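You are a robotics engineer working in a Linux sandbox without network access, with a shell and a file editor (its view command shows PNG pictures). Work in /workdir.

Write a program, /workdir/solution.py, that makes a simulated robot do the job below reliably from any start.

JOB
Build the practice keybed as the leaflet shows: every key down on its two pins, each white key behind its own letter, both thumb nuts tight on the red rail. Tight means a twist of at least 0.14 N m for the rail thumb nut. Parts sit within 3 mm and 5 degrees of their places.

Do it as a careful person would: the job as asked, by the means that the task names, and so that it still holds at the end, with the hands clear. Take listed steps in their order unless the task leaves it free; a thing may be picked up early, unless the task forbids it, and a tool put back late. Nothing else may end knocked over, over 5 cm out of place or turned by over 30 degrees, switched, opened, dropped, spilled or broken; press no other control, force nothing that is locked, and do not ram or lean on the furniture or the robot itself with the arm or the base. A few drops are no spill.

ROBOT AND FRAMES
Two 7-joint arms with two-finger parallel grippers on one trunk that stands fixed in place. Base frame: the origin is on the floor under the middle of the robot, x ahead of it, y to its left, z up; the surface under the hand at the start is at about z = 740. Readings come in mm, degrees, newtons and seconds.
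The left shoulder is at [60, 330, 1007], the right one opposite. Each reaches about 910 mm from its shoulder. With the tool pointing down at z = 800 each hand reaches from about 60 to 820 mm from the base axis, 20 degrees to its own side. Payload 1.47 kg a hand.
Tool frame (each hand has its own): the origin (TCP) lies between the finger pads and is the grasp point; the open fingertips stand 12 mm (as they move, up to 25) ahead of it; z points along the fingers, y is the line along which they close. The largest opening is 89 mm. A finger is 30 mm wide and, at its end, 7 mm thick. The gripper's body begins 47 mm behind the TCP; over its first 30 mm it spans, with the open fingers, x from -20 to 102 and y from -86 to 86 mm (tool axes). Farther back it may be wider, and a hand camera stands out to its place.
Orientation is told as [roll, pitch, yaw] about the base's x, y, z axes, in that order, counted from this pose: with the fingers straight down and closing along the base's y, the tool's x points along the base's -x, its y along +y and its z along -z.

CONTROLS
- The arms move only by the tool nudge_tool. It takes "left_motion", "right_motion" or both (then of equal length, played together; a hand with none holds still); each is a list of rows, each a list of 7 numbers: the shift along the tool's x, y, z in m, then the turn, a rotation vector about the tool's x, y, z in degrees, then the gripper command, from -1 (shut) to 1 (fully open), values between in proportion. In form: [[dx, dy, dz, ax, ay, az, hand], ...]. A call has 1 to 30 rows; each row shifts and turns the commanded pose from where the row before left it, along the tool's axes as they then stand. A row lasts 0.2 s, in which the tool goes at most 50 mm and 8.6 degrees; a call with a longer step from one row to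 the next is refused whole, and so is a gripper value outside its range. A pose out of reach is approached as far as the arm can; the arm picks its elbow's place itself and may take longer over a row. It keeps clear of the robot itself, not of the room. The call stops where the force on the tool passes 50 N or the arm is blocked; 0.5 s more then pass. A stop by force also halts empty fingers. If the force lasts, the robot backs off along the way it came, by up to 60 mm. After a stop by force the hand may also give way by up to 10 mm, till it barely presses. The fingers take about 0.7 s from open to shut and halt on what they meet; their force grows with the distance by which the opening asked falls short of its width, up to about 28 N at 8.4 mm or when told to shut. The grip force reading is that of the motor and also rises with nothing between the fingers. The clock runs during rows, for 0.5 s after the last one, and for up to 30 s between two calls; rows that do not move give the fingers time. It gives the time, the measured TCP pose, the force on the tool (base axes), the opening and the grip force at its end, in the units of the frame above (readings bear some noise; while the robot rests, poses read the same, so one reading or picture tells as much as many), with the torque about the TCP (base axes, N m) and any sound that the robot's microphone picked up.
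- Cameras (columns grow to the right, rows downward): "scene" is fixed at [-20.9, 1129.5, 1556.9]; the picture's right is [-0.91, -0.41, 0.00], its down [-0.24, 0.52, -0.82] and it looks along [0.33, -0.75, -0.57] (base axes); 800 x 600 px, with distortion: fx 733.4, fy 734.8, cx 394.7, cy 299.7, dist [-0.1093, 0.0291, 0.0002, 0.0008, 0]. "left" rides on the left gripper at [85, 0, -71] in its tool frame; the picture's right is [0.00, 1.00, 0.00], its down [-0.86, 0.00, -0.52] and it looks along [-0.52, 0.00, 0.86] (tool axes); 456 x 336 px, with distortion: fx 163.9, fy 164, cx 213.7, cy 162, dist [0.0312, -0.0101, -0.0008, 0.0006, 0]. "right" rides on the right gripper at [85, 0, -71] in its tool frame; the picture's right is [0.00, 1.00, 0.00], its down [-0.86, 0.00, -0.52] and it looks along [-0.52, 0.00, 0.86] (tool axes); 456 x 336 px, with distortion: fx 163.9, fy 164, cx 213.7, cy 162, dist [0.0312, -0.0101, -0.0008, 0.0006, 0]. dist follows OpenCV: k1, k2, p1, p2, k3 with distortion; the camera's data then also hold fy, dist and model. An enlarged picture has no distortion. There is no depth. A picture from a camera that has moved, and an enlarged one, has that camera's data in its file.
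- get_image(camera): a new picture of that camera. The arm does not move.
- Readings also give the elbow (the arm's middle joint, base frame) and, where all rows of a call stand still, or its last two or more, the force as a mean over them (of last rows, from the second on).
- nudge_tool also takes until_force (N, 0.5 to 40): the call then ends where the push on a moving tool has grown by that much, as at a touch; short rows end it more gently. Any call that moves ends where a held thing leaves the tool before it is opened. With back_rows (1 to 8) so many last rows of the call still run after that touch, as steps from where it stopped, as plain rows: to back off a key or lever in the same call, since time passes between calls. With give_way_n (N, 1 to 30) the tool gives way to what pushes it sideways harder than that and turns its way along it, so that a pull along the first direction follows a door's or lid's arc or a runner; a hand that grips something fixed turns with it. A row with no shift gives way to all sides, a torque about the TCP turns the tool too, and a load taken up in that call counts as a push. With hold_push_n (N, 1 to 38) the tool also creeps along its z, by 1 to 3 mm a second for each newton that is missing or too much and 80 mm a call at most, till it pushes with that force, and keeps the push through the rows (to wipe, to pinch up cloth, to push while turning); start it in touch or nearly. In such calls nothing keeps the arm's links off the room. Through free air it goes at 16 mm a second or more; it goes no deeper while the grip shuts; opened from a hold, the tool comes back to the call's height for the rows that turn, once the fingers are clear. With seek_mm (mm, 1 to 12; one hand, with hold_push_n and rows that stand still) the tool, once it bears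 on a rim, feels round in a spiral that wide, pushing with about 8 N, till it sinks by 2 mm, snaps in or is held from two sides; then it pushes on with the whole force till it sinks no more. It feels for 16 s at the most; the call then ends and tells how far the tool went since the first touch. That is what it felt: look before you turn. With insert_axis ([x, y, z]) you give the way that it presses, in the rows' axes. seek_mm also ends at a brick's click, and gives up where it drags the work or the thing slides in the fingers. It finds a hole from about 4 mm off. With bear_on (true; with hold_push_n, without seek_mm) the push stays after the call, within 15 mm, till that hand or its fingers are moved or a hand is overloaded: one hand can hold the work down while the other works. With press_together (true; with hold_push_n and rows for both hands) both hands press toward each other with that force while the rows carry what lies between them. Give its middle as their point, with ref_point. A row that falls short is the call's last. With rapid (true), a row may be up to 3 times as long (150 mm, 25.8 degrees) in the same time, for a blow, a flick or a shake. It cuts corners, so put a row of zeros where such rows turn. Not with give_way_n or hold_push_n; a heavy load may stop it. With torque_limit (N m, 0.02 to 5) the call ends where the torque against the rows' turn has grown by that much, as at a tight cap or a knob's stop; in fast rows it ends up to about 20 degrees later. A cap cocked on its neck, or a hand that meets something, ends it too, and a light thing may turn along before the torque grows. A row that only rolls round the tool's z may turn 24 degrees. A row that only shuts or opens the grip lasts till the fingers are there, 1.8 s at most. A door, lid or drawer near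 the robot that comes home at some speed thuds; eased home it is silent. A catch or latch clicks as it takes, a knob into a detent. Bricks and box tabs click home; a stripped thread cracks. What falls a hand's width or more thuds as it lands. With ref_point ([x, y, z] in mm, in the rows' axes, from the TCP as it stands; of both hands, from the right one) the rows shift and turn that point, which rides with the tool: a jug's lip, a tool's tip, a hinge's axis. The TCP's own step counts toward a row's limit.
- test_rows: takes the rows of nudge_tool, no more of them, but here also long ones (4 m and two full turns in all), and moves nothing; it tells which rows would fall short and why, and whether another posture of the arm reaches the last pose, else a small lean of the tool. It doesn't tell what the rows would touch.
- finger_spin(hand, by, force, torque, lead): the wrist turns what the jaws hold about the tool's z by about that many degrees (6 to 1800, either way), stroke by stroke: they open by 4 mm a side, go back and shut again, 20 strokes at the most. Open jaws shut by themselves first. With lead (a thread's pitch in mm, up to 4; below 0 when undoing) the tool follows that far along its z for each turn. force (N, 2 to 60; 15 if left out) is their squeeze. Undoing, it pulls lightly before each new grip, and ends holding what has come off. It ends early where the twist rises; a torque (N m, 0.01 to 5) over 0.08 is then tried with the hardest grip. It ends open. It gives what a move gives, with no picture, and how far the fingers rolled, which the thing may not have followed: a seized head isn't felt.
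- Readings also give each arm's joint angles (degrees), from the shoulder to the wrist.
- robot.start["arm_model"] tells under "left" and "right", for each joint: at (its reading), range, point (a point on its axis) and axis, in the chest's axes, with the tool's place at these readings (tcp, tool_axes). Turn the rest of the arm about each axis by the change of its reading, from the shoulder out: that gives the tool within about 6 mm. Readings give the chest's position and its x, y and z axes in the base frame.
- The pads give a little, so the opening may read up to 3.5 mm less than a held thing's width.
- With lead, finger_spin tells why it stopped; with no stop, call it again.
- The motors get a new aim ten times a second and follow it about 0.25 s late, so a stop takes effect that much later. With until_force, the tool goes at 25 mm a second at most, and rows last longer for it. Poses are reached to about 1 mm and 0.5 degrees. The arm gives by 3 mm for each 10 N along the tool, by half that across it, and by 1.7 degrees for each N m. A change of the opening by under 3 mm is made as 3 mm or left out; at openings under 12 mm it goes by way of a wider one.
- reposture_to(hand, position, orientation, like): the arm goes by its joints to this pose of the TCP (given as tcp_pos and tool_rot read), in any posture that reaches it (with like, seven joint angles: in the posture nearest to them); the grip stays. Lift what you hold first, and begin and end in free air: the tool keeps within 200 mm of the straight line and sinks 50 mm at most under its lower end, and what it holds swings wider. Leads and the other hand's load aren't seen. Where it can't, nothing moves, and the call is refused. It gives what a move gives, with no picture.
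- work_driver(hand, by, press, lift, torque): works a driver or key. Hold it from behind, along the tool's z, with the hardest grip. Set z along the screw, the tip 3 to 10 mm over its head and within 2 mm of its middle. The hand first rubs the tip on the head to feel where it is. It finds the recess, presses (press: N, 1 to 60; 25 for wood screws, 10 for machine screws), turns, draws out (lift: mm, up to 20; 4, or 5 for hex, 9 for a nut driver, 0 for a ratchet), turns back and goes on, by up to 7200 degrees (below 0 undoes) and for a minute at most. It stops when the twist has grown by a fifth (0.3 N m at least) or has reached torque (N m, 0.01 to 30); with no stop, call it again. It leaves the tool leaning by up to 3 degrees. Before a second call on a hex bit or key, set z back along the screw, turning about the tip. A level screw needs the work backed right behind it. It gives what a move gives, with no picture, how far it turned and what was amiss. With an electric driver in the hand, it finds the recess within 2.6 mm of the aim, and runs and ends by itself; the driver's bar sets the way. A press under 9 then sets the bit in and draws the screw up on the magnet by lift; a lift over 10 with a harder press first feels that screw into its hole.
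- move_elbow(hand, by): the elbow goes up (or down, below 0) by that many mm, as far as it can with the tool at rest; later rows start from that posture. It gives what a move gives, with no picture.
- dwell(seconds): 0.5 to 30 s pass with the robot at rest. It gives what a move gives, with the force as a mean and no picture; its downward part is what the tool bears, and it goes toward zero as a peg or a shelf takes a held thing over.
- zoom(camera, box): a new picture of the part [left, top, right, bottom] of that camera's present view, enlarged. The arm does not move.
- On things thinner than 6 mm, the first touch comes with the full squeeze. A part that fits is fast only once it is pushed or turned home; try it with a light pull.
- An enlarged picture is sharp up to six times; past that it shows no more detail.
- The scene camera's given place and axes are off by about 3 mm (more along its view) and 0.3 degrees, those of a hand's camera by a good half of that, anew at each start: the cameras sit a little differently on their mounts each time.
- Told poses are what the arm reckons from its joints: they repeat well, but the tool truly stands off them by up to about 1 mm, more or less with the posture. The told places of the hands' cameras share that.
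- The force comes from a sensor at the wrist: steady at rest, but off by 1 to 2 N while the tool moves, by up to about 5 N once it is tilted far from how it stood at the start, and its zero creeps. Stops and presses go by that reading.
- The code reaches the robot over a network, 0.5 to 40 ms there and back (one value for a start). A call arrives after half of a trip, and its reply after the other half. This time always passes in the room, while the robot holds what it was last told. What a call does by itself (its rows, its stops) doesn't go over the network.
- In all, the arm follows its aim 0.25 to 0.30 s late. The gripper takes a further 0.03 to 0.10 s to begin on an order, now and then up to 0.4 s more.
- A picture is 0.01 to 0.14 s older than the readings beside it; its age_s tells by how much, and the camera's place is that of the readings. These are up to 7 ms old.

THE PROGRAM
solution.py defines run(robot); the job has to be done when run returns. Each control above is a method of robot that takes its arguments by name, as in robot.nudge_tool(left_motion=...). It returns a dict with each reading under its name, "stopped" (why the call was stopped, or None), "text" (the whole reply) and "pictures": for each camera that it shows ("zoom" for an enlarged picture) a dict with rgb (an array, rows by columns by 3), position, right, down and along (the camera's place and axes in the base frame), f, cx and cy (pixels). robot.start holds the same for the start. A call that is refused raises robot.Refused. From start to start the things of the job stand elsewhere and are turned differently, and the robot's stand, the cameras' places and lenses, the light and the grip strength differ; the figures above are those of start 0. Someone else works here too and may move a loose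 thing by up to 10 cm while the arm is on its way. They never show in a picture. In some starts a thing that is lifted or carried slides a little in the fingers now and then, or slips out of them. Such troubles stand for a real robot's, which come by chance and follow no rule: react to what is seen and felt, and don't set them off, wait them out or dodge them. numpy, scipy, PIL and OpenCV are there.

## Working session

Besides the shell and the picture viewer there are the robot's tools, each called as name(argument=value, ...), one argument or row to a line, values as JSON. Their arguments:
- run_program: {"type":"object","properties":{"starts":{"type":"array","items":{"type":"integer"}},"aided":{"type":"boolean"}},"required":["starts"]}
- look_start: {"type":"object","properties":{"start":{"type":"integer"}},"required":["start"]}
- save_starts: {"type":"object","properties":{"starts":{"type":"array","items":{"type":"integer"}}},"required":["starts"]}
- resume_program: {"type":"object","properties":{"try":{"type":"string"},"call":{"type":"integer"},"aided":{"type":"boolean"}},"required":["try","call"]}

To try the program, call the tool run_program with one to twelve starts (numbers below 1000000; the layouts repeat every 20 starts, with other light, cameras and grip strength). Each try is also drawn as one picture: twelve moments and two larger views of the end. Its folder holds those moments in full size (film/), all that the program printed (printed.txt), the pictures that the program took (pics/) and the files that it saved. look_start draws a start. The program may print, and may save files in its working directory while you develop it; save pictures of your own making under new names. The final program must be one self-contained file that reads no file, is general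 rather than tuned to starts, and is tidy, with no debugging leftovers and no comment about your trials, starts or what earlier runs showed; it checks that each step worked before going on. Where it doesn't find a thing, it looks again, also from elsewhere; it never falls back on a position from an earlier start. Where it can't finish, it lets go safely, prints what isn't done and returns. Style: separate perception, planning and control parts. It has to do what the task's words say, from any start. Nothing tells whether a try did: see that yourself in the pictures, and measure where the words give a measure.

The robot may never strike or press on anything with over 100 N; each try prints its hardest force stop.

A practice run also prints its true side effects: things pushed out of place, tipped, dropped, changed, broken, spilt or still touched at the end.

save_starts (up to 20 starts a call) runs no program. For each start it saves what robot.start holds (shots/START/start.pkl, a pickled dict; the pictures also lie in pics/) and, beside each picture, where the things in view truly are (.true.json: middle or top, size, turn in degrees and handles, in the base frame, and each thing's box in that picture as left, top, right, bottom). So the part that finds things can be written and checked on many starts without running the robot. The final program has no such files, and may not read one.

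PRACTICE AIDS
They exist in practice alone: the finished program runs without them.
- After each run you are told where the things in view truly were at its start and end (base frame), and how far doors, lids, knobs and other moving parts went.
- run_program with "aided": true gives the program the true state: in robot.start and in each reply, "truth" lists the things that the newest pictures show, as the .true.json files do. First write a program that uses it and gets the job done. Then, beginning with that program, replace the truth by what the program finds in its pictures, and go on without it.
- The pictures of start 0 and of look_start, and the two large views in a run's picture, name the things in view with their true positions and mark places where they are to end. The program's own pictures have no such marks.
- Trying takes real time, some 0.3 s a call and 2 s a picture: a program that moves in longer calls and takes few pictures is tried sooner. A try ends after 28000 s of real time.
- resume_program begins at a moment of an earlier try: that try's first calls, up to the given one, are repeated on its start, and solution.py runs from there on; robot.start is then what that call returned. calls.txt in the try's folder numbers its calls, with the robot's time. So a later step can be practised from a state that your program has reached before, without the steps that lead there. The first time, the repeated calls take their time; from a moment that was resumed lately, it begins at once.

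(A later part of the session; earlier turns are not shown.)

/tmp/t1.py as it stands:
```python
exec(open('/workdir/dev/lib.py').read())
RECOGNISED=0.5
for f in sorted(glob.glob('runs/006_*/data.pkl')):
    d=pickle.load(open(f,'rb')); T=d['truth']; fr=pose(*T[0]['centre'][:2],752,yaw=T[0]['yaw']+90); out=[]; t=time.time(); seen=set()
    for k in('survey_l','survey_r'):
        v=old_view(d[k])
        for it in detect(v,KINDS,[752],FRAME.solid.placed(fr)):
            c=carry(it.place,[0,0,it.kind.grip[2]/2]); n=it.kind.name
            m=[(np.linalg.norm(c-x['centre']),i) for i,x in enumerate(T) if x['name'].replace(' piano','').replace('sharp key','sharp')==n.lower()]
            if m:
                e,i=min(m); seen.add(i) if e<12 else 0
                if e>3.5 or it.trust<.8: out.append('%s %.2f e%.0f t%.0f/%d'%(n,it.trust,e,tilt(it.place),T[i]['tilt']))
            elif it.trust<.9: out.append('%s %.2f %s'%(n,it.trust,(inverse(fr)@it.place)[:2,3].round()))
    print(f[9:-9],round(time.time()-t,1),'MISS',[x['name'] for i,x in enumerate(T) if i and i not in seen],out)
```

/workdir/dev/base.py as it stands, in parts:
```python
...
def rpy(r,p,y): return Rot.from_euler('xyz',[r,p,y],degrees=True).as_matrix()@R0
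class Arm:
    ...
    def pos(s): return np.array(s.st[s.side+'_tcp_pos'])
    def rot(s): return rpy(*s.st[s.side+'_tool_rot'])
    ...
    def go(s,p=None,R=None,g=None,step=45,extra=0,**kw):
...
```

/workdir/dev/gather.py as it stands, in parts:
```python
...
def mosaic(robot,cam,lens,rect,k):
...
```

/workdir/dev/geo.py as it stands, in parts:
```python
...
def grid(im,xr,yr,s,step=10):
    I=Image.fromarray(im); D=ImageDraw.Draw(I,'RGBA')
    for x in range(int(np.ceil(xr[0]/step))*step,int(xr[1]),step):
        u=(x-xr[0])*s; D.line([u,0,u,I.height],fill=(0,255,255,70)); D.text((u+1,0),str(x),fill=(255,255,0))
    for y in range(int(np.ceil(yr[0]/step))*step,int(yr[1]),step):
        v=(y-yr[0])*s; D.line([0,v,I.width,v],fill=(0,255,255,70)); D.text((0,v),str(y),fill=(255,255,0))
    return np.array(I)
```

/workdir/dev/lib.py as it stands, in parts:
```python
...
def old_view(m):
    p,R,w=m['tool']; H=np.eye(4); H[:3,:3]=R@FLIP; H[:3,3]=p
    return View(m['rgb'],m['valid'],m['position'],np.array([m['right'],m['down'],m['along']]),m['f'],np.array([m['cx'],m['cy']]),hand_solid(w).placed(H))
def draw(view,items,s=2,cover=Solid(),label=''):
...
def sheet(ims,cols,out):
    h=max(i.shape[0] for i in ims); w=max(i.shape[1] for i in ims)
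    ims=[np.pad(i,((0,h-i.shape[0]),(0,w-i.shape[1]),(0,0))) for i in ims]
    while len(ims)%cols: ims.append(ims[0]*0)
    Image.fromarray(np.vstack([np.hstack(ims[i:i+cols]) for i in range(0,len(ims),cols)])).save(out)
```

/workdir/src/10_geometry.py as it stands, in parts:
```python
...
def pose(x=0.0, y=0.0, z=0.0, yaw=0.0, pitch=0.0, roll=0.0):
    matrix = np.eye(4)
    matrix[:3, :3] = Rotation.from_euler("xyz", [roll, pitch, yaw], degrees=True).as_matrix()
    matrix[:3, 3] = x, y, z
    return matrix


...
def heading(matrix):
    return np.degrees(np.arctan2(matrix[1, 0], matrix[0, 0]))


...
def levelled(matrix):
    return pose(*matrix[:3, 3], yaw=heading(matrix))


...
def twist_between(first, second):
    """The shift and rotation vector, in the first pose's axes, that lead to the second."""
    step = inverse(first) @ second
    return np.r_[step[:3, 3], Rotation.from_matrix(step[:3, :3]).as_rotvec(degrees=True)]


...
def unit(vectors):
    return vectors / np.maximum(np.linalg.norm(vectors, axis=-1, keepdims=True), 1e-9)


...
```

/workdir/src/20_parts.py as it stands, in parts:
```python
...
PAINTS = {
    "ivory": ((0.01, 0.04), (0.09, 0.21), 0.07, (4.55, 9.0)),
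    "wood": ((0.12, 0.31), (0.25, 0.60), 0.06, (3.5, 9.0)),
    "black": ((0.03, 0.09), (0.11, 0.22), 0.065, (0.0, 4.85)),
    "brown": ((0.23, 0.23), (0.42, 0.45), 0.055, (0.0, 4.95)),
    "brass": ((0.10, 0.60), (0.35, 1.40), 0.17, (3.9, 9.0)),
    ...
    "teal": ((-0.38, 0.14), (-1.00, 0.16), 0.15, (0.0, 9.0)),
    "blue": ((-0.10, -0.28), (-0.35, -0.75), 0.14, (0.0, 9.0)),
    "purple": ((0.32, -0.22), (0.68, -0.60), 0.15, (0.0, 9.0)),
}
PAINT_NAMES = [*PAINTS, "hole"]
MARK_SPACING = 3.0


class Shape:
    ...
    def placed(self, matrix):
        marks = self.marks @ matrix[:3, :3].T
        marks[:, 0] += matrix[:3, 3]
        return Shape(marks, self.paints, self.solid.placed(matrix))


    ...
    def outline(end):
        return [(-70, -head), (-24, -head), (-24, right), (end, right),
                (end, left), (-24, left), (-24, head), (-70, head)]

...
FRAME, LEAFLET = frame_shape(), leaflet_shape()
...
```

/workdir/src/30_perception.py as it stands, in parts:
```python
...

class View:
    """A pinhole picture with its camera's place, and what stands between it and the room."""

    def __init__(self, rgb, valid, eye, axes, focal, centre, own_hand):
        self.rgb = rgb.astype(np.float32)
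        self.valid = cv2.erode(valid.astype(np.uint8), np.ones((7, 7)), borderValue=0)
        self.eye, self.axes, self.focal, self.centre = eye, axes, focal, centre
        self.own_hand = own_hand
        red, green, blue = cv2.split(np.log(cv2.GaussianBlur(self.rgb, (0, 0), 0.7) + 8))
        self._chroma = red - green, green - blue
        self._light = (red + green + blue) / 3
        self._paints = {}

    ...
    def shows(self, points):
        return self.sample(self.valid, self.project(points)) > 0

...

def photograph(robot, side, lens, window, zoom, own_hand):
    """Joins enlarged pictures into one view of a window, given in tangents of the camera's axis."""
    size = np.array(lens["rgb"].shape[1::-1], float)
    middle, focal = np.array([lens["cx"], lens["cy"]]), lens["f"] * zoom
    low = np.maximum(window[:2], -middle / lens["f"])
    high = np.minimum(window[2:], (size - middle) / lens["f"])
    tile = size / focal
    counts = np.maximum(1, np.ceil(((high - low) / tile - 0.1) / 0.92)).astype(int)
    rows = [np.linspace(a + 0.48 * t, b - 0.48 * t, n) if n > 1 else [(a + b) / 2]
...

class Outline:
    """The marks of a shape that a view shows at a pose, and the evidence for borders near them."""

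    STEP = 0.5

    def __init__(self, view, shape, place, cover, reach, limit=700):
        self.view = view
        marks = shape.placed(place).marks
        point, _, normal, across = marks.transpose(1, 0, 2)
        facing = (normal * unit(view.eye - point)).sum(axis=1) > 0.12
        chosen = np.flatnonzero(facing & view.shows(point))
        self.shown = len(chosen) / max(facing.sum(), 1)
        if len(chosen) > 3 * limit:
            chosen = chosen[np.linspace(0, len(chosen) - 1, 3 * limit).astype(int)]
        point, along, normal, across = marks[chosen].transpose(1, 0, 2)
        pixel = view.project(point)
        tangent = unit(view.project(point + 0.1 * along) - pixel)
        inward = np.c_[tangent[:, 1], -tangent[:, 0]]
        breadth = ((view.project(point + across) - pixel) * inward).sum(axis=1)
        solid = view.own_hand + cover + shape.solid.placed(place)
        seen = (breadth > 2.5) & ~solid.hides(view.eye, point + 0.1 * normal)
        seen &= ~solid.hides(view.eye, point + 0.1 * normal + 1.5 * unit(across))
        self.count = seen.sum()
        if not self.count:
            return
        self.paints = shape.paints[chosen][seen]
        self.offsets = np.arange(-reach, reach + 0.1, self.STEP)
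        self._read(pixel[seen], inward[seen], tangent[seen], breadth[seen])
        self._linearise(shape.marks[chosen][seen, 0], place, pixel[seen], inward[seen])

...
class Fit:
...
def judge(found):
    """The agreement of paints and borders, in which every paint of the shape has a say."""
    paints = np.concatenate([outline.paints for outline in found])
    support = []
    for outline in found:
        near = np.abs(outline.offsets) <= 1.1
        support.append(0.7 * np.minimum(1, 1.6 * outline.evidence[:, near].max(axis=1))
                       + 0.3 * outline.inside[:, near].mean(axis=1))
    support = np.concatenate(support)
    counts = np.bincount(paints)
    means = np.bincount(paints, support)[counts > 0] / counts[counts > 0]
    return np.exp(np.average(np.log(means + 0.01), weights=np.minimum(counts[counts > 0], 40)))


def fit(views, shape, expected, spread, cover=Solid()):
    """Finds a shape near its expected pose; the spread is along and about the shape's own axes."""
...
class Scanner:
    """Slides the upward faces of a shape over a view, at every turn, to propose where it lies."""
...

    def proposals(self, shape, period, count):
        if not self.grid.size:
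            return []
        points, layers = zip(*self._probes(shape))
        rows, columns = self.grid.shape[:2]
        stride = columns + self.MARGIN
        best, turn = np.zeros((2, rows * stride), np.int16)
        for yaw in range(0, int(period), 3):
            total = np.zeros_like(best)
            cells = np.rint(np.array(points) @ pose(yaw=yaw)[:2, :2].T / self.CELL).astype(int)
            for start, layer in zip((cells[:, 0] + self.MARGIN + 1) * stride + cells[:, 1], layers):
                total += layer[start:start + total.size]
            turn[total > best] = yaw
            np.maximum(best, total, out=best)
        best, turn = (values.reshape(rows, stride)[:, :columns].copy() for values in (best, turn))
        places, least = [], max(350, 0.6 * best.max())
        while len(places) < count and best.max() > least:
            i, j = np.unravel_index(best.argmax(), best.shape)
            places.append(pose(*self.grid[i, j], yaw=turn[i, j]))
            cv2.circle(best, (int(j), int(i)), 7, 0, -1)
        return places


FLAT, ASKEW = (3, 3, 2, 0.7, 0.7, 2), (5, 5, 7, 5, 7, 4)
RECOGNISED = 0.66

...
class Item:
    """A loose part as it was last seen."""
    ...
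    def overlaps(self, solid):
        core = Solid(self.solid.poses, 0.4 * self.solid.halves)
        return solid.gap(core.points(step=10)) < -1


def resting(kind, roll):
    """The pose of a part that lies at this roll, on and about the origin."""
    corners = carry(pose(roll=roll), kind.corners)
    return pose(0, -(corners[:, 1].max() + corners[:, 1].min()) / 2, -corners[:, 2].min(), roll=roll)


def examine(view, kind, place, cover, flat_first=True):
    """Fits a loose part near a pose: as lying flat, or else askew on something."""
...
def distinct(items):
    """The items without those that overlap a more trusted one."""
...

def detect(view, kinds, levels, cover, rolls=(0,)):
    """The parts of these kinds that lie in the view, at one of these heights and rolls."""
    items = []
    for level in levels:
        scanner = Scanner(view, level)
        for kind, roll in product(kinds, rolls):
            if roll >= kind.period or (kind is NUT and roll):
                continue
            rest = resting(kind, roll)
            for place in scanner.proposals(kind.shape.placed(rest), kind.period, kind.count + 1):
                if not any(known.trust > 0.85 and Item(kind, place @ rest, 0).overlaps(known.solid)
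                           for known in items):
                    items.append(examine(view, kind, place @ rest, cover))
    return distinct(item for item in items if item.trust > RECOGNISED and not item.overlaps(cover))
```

```bash
cd /workdir/src; python3 - <<'E'
s=open('20_parts.py').read()
s=s.replace('''"ivory": ((0.01, 0.04), (0.09, 0.21), 0.07, (4.55, 9.0)),
    "wood": ((0.12, 0.31), (0.25, 0.60), 0.06, (3.5, 9.0)),
    "black": ((0.03, 0.09), (0.11, 0.22), 0.065, (0.0, 4.85)),
    "brown": ((0.23, 0.23), (0.42, 0.45), 0.055, (0.0, 4.95)),''','''"ivory": ((0.02, 0.04), (0.08, 0.21), 0.075, (4.55, 9.0)),
    "wood": ((0.12, 0.32), (0.25, 0.60), 0.07, (3.5, 9.0)),
    "black": ((0.04, 0.10), (0.11, 0.22), 0.07, (0.0, 4.85)),
    "brown": ((0.24, 0.24), (0.42, 0.45), 0.06, (0.0, 4.95)),''')
s=s.replace('''"blue": ((-0.10, -0.28), (-0.35, -0.75), 0.14''','''"blue": ((-0.07, -0.24), (-0.35, -0.75), 0.14''')
s=s.replace('''PAINT_NAMES = [*PAINTS, "hole"]
''','''PAINT_NAMES = [*PAINTS, "hole"]
MAT_CHROMA = np.array([-0.05, 0.0])
''')
open('20_parts.py','w').write(s)
s=open('30_perception.py').read()
s=s.replace('''class View:
''','''def chroma_and_light(rgb, blur):
    red, green, blue = cv2.split(np.log(cv2.GaussianBlur(rgb.astype(np.float32), (0, 0), blur) + 8))
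    return np.stack([red - green, green - blue]), (red + green + blue) / 3


def colour_cast(rgb):
    """How far the mat's colour in this picture is from its true one; None without a mat."""
    chroma, light = chroma_and_light(rgb, 1.5)
    chroma, centre = chroma[:, (light > 4.0) & (light < 5.1)].T, MAT_CHROMA
    for radius in (0.11, 0.09, 0.07, 0.06):
        near = chroma[np.linalg.norm(chroma - centre, axis=1) < radius]
        if len(near) < 0.05 * light.size:
            return None
        centre = np.median(near, axis=0)
    return centre - MAT_CHROMA


class View:
''')
s=s.replace("centre, own_hand):\n        self.rgb","centre, own_hand, cast):\n        self.rgb")
s=s.replace('''        red, green, blue = cv2.split(np.log(cv2.GaussianBlur(self.rgb, (0, 0), 0.7) + 8))
        self._chroma = red - green, green - blue
        self._light = (red + green + blue) / 3
''','''        self._chroma, self._light = chroma_and_light(rgb, 0.7)
        if cast is not None:
            self._chroma -= cast[:, None, None]
''')
i=s.index("def photograph("); j=s.index("class Outline")
s=s[:i]+'''class Camera:
    """A hand's camera. Windows are [left, top, right, bottom] in tangents from its axis."""

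    def __init__(self, robot, side):
        self.robot, self.side, self.cast = robot, side, None
        lens = (robot.start.get("pictures") or {}).get(side)
        lens = lens or robot.get_image(camera=side)["pictures"][side]
        self.size = np.array(lens["rgb"].shape[1::-1], float)
        self.focal, self.middle = lens["f"], np.array([lens["cx"], lens["cy"]])
        self.distortion = [*lens.get("dist", (0, 0))[1::-1], 1]

    def _tiles(self, low, high, zoom):
        tile, half = self.size / self.focal / zoom, self.size / zoom / 2
        counts = np.maximum(1, np.ceil(((high - low) / tile - 0.1) / 0.92)).astype(int)
        rows = [np.linspace(a + 0.48 * t, b - 0.48 * t, n) if n > 1 else [(a + b) / 2]
                for a, b, t, n in zip(low, high, tile, counts)]
        for aim in np.array(list(product(*rows))):
            pixel = self.middle + self.focal * aim * np.polyval(self.distortion, aim @ aim)
            pixel = np.clip(pixel, half, self.size - half)
            box = [int(round(edge)) for edge in (*(pixel - half), *(pixel + half))]
            yield self.robot.zoom(camera=self.side, box=box)["pictures"]["zoom"]

    def view(self, window, zoom, own_hand):
        """Joins enlarged pictures into one view of the window."""
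        low = np.maximum(window[:2], -self.middle / self.focal)
        high = np.minimum(window[2:], (self.size - self.middle) / self.focal)
        focal = self.focal * zoom
        canvas = tuple(((high - low) * focal).astype(int))
        total, weight, places = 0.0, 0.0, []
        for picture in self._tiles(low, high, zoom):
            scale, centre = focal / picture["f"], np.array([picture["cx"], picture["cy"]])
            warp = np.c_[np.eye(2) * scale, -low * focal - scale * centre]
            ramps = [np.minimum(np.minimum(np.arange(n), np.arange(n)[::-1]), 12)
                     for n in picture["rgb"].shape[:2]]
            feather = cv2.warpAffine(np.outer(*ramps).astype(np.float32), warp, canvas)
            total += feather[..., None] * cv2.warpAffine(
                picture["rgb"].astype(np.float32), warp, canvas,
                flags=cv2.INTER_CUBIC, borderMode=cv2.BORDER_REPLICATE)
            weight += feather
            places.append([picture[key] for key in ("position", "right", "down", "along")])
        eye, *axes = np.mean(places, axis=0)
        rgb = np.clip(total / np.maximum(weight, 1e-6)[..., None], 0, 255)
        if self.cast is None:
            self.cast = colour_cast(rgb)
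        return View(rgb, weight > 0, eye, np.array(axes), focal, -low * focal, own_hand, self.cast)


'''+s[j:]
s=s.replace('''        facing = (normal * unit(view.eye - point)).sum(axis=1) > 0.12
        chosen = np.flatnonzero(facing & view.shows(point))
        self.shown = len(chosen) / max(facing.sum(), 1)
''','''        frontal = (normal * unit(view.eye - point)).sum(axis=1)
        chosen = np.flatnonzero((frontal > 0.12) & view.shows(point))
        self.shown = len(chosen) / max((frontal > 0.12).sum(), 1)
''')
s=s.replace("self.paints = shape.paints[chosen][seen]","self.paints, self.frontal = shape.paints[chosen][seen], frontal[chosen][seen]")
s=s.replace('''    support = np.concatenate(support)
    counts = np.bincount(paints)
    means = np.bincount(paints, support)[counts > 0] / counts[counts > 0]
    return np.exp(np.average(np.log(means + 0.01), weights=np.minimum(counts[counts > 0], 40)))
''','''    weights = np.concatenate([outline.frontal for outline in found]) ** 2
    totals = np.bincount(paints, weights)
    means = np.bincount(paints, weights * np.concatenate(support)) / (totals + 1e-9)
    return np.exp(np.average(np.log(means + 0.01), weights=np.minimum(totals, 25)))
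''')
s=s.replace('''    def proposals(self, shape, period, count):
''','''    def proposals(self, shape, period, count):
        """The best few poses, each with its score."""
''')
s=s.replace("places.append(pose(*self.grid[i, j], yaw=turn[i, j]))","places.append((best[i, j], pose(*self.grid[i, j], yaw=turn[i, j])))")
s=s.replace("RECOGNISED = 0.66","LIKELY, CERTAIN = 0.52, 0.68")
i=s.index("def detect(")
s=s[:i]+'''def detect(view, kinds, levels, cover, rolls=(0,)):
    """The parts of these kinds that lie in the view, at one of these heights and rolls."""
    proposals, items = [], []
    for level in levels:
        scanner = Scanner(view, level)
        for kind, roll in product(kinds, rolls):
            if roll < kind.period:
                rest = resting(kind, roll)
                found = scanner.proposals(kind.shape.placed(rest), kind.period, kind.count + 1)
                proposals += [Item(kind, place @ rest, score) for score, place in found]
    for proposal in sorted(proposals, key=lambda proposal: -proposal.trust):
        if not proposal.overlaps(sum((item.solid for item in items if item.trust > 0.8), cover)):
            items.append(examine(view, proposal.kind, proposal.place, cover))
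    return distinct(item for item in items if item.trust > LIKELY and not item.overlaps(cover))


def detect_frame(view, shape, level):
    """The likeliest fit of the frame, with what is built on it, anywhere in the view."""
    proposals = Scanner(view, level).proposals(shape, 360, 3)
    fits = [fit([view], shape, place, (4, 4, 5, 0.3, 0.3, 2)) for _, place in proposals]
    return max(fits, key=lambda found: found.quality * found.shown, default=Fit(pose()))


'''
open('30_perception.py','w').write(s)
E
cd ..; sed -i "s/hand_solid(w).placed(H))/hand_solid(w).placed(H),colour_cast(m['rgb']))/" dev/lib.py; sed -i 's/it.trust<.8:/it.trust<.78:/; s/e>3.5/e>5/' /tmp/t1.py; python3 /tmp/t1.py | sed 's/np.float64//g'
cat > /tmp/t4.py <<'E'
exec(open('/workdir/dev/lib.py').read())
ims=[]
for f in sorted(glob.glob('runs/006_*/data.pkl')):
    d=pickle.load(open(f,'rb')); T=d['truth']; t=time.time()
    v=old_view(d['frame_l']); F=detect_frame(v,FRAME,752); t=time.time()-t
    V=[old_view(d[k]) for k in('survey_l','survey_r')]
    L=fit(V,LEAFLET,levelled(F.place)@pose(125),(20,25,1,.3,1.5,4)); L2=fit(V,LEAFLET,L.place,(4,6,1,.3,1.5,1))
    print(f[9:-9],T[0]['centre'],T[0]['yaw']+90,F.place[:3,3],round(heading(F.place),1),round(F.quality,2),round(F.shown,2),round(t,1),'leaf',twist_between(F.place,L2.place),round(L2.quality,2))
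    if len(ims)<4: ims+=[draw(v,[(FRAME,F.place,'')]),draw(V[0],[(LEAFLET,L2.place,'')])]
sheet(ims,2,'/tmp/a.png')
E
python3 /tmp/t4.py | sed 's/np.float64//g'
```

```text
start0 9.5 MISS [] ['sharp 0.68 e97 t2/0']
start105 10.4 MISS ['cheek block'] ['sharp 0.59 e100 t0/0', 'sharp 0.58 e128 t0/0']
start126 9.5 MISS [] ['sharp 0.60 e71 t0/0']
start147 9.5 MISS [] []
start168 10.3 MISS [] ['sharp 0.62 e100 t0/0', 'sharp 0.60 e101 t0/0']
start189 8.2 MISS [] []
start21 9.2 MISS [] ['sharp 0.57 e103 t0/0', 'sharp 0.55 e71 t0/0']
start210 10.3 MISS [] ['thumb nut 0.88 [  54. -297.]']
start231 8.9 MISS [] ['thumb nut 0.53 [ 72. 491.]']
start42 8.3 MISS [] []
start63 8.3 MISS [] ['sharp 0.61 e101 t0/0']
start84 9.2 MISS ['b piano key'] ['cheek block 0.86 e7 t0/9']
start0 [413.0, 75.0, 788.0] 0.0 [412.53  73.48 752.81] 0.2 0.97 0.98 1.0 leaf [130.94   0.41   0.89   0.18  -0.32  -0.01] 0.91
start105 [485.0, 124.0, 788.0] -2.0 [484.43 124.09 753.16] -2.0 0.97 0.98 0.9 leaf [131.36   0.13   0.02   0.09   0.23   0.26] 0.82
start126 [480.0, 128.0, 788.0] -2.0 [479.28 127.24 752.16] -1.7 0.97 0.98 0.8 leaf [133.51   0.18   0.65   0.23  -0.23   0.53] 0.77
start147 [463.0, 25.0, 788.0] 0.0 [463.26  24.81 751.77] 0.1 0.91 0.99 0.8 leaf [129.16   1.38   1.08  -0.07  -1.41   0.07] 0.87
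start168 [413.0, 75.0, 788.0] 0.0 [412.02  76.72 755.37] -0.1 0.97 0.98 0.8 leaf [132.73  -0.77  -0.7    0.04   2.64  -0.04] 0.89
start189 [463.0, 125.0, 788.0] 0.0 [459.96 127.08 755.89] 0.0 0.97 0.98 0.9 leaf [132.38  -0.08   0.31   0.05   0.32  -0.1 ] 0.83
start21 [515.0, 78.0, 788.0] 0.0 [511.64  77.89 753.15] 0.5 0.97 0.98 0.8 leaf [134.35  -0.47   0.19   0.12   0.44   0.51] 0.82
start210 [440.0, 177.0, 788.0] 3.0 [440.75 177.5  751.02] 2.9 0.96 0.99 0.9 leaf [154.92 -10.53   0.26   0.15  -0.17  -3.06] 0.89
start231 [513.0, 125.0, 788.0] 0.0 [513.28 124.67 750.63] 0.1 0.95 0.99 0.8 leaf [131.06   1.91   0.48  -0.06  -0.57   0.22] 0.85
start42 [422.0, 75.0, 788.0] -2.0 [423.48  74.61 755.18] -1.9 0.96 0.98 0.9 leaf [132.05   1.09   0.54   0.15   0.31  -0.56] 0.82
start63 [537.0, 166.0, 788.0] 1.0 [538.34 165.36 751.05] 0.9 0.96 0.99 1.0 leaf [130.31   1.02   1.34   0.    -1.36   0.19] 0.88
start84 [420.0, 173.0, 788.0] -1.0 [419.75 172.74 756.27] -0.7 0.97 0.98 1.0 leaf [129.63   1.61  -0.08  -0.    -0.49   0.35] 0.81
```

View /tmp/a.png

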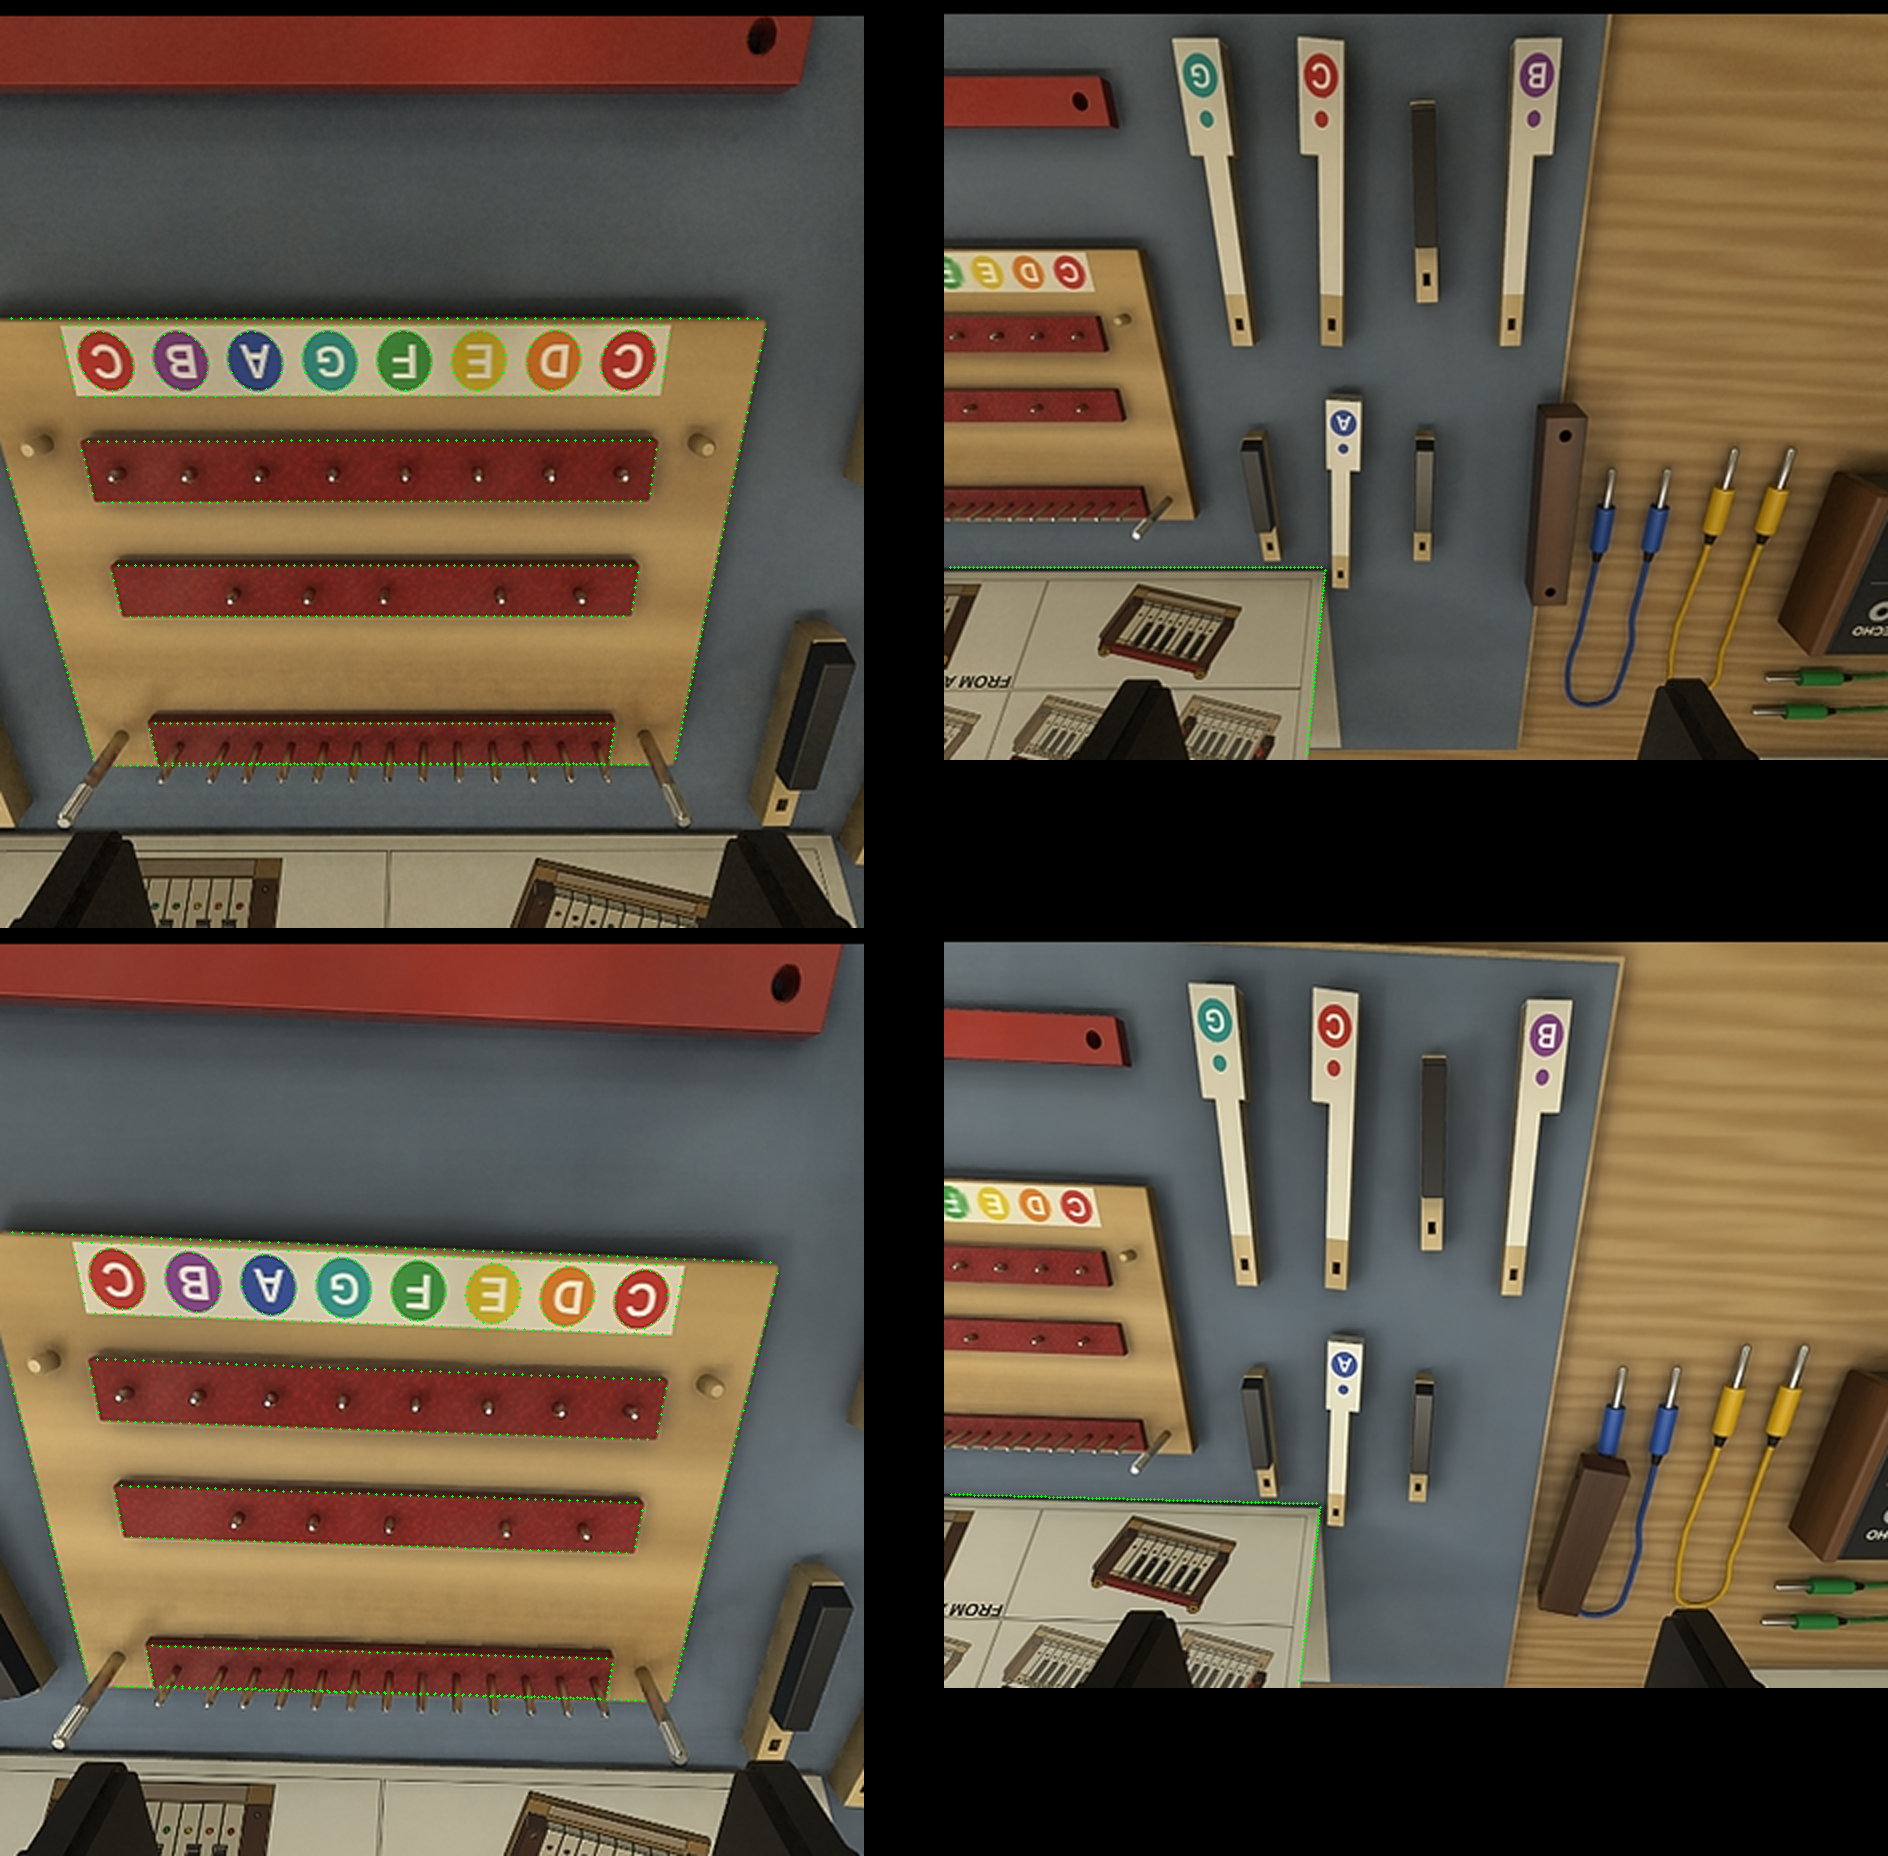

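```bash
cd /workdir; cat > dev/e2.py <<'E'
def run(robot):
    out={'truth':robot.start['truth']}
    for side in('left','right'):
        A=Arm(robot,side,robot.start); A.show=lambda *a:None
        fx,fy,_=out['truth'][0]['centre']; s=1 if side=='left' else -1
        A.go([fx-20,fy+s*60,1050],rpy(0,0,0)); A.go([fx-20,fy+s*60,900],extra=2)
        def look(tag,rect,k):
            out[tag+'_'+side[0]]=m=mosaic(robot,side,robot.start['pictures'][side],rect,k); m['tool']=(A.pos(),A.rot(),A.st[side+'_gripper_width']); m['side']=side
        look('frame',(-.7,-.95,.7,.55),2)
        A.go([fx-60,fy+s*300,1050],g=-.4,extra=3)
        look('f27',(-.4,-.2,.4,.4),3.4)
        A.go([fx-60,fy+s*400,1050],g=1,extra=3)
        look('f89',(-.65,-.1,.65,.7),2.1)
    pickle.dump(out,open('data.pkl','wb'))
E
sed '/^def run/,$d' dev/gather.py > /tmp/g.py; cat dev/base.py /tmp/g.py dev/e2.py > solution.py
```

```text
(no output)
```

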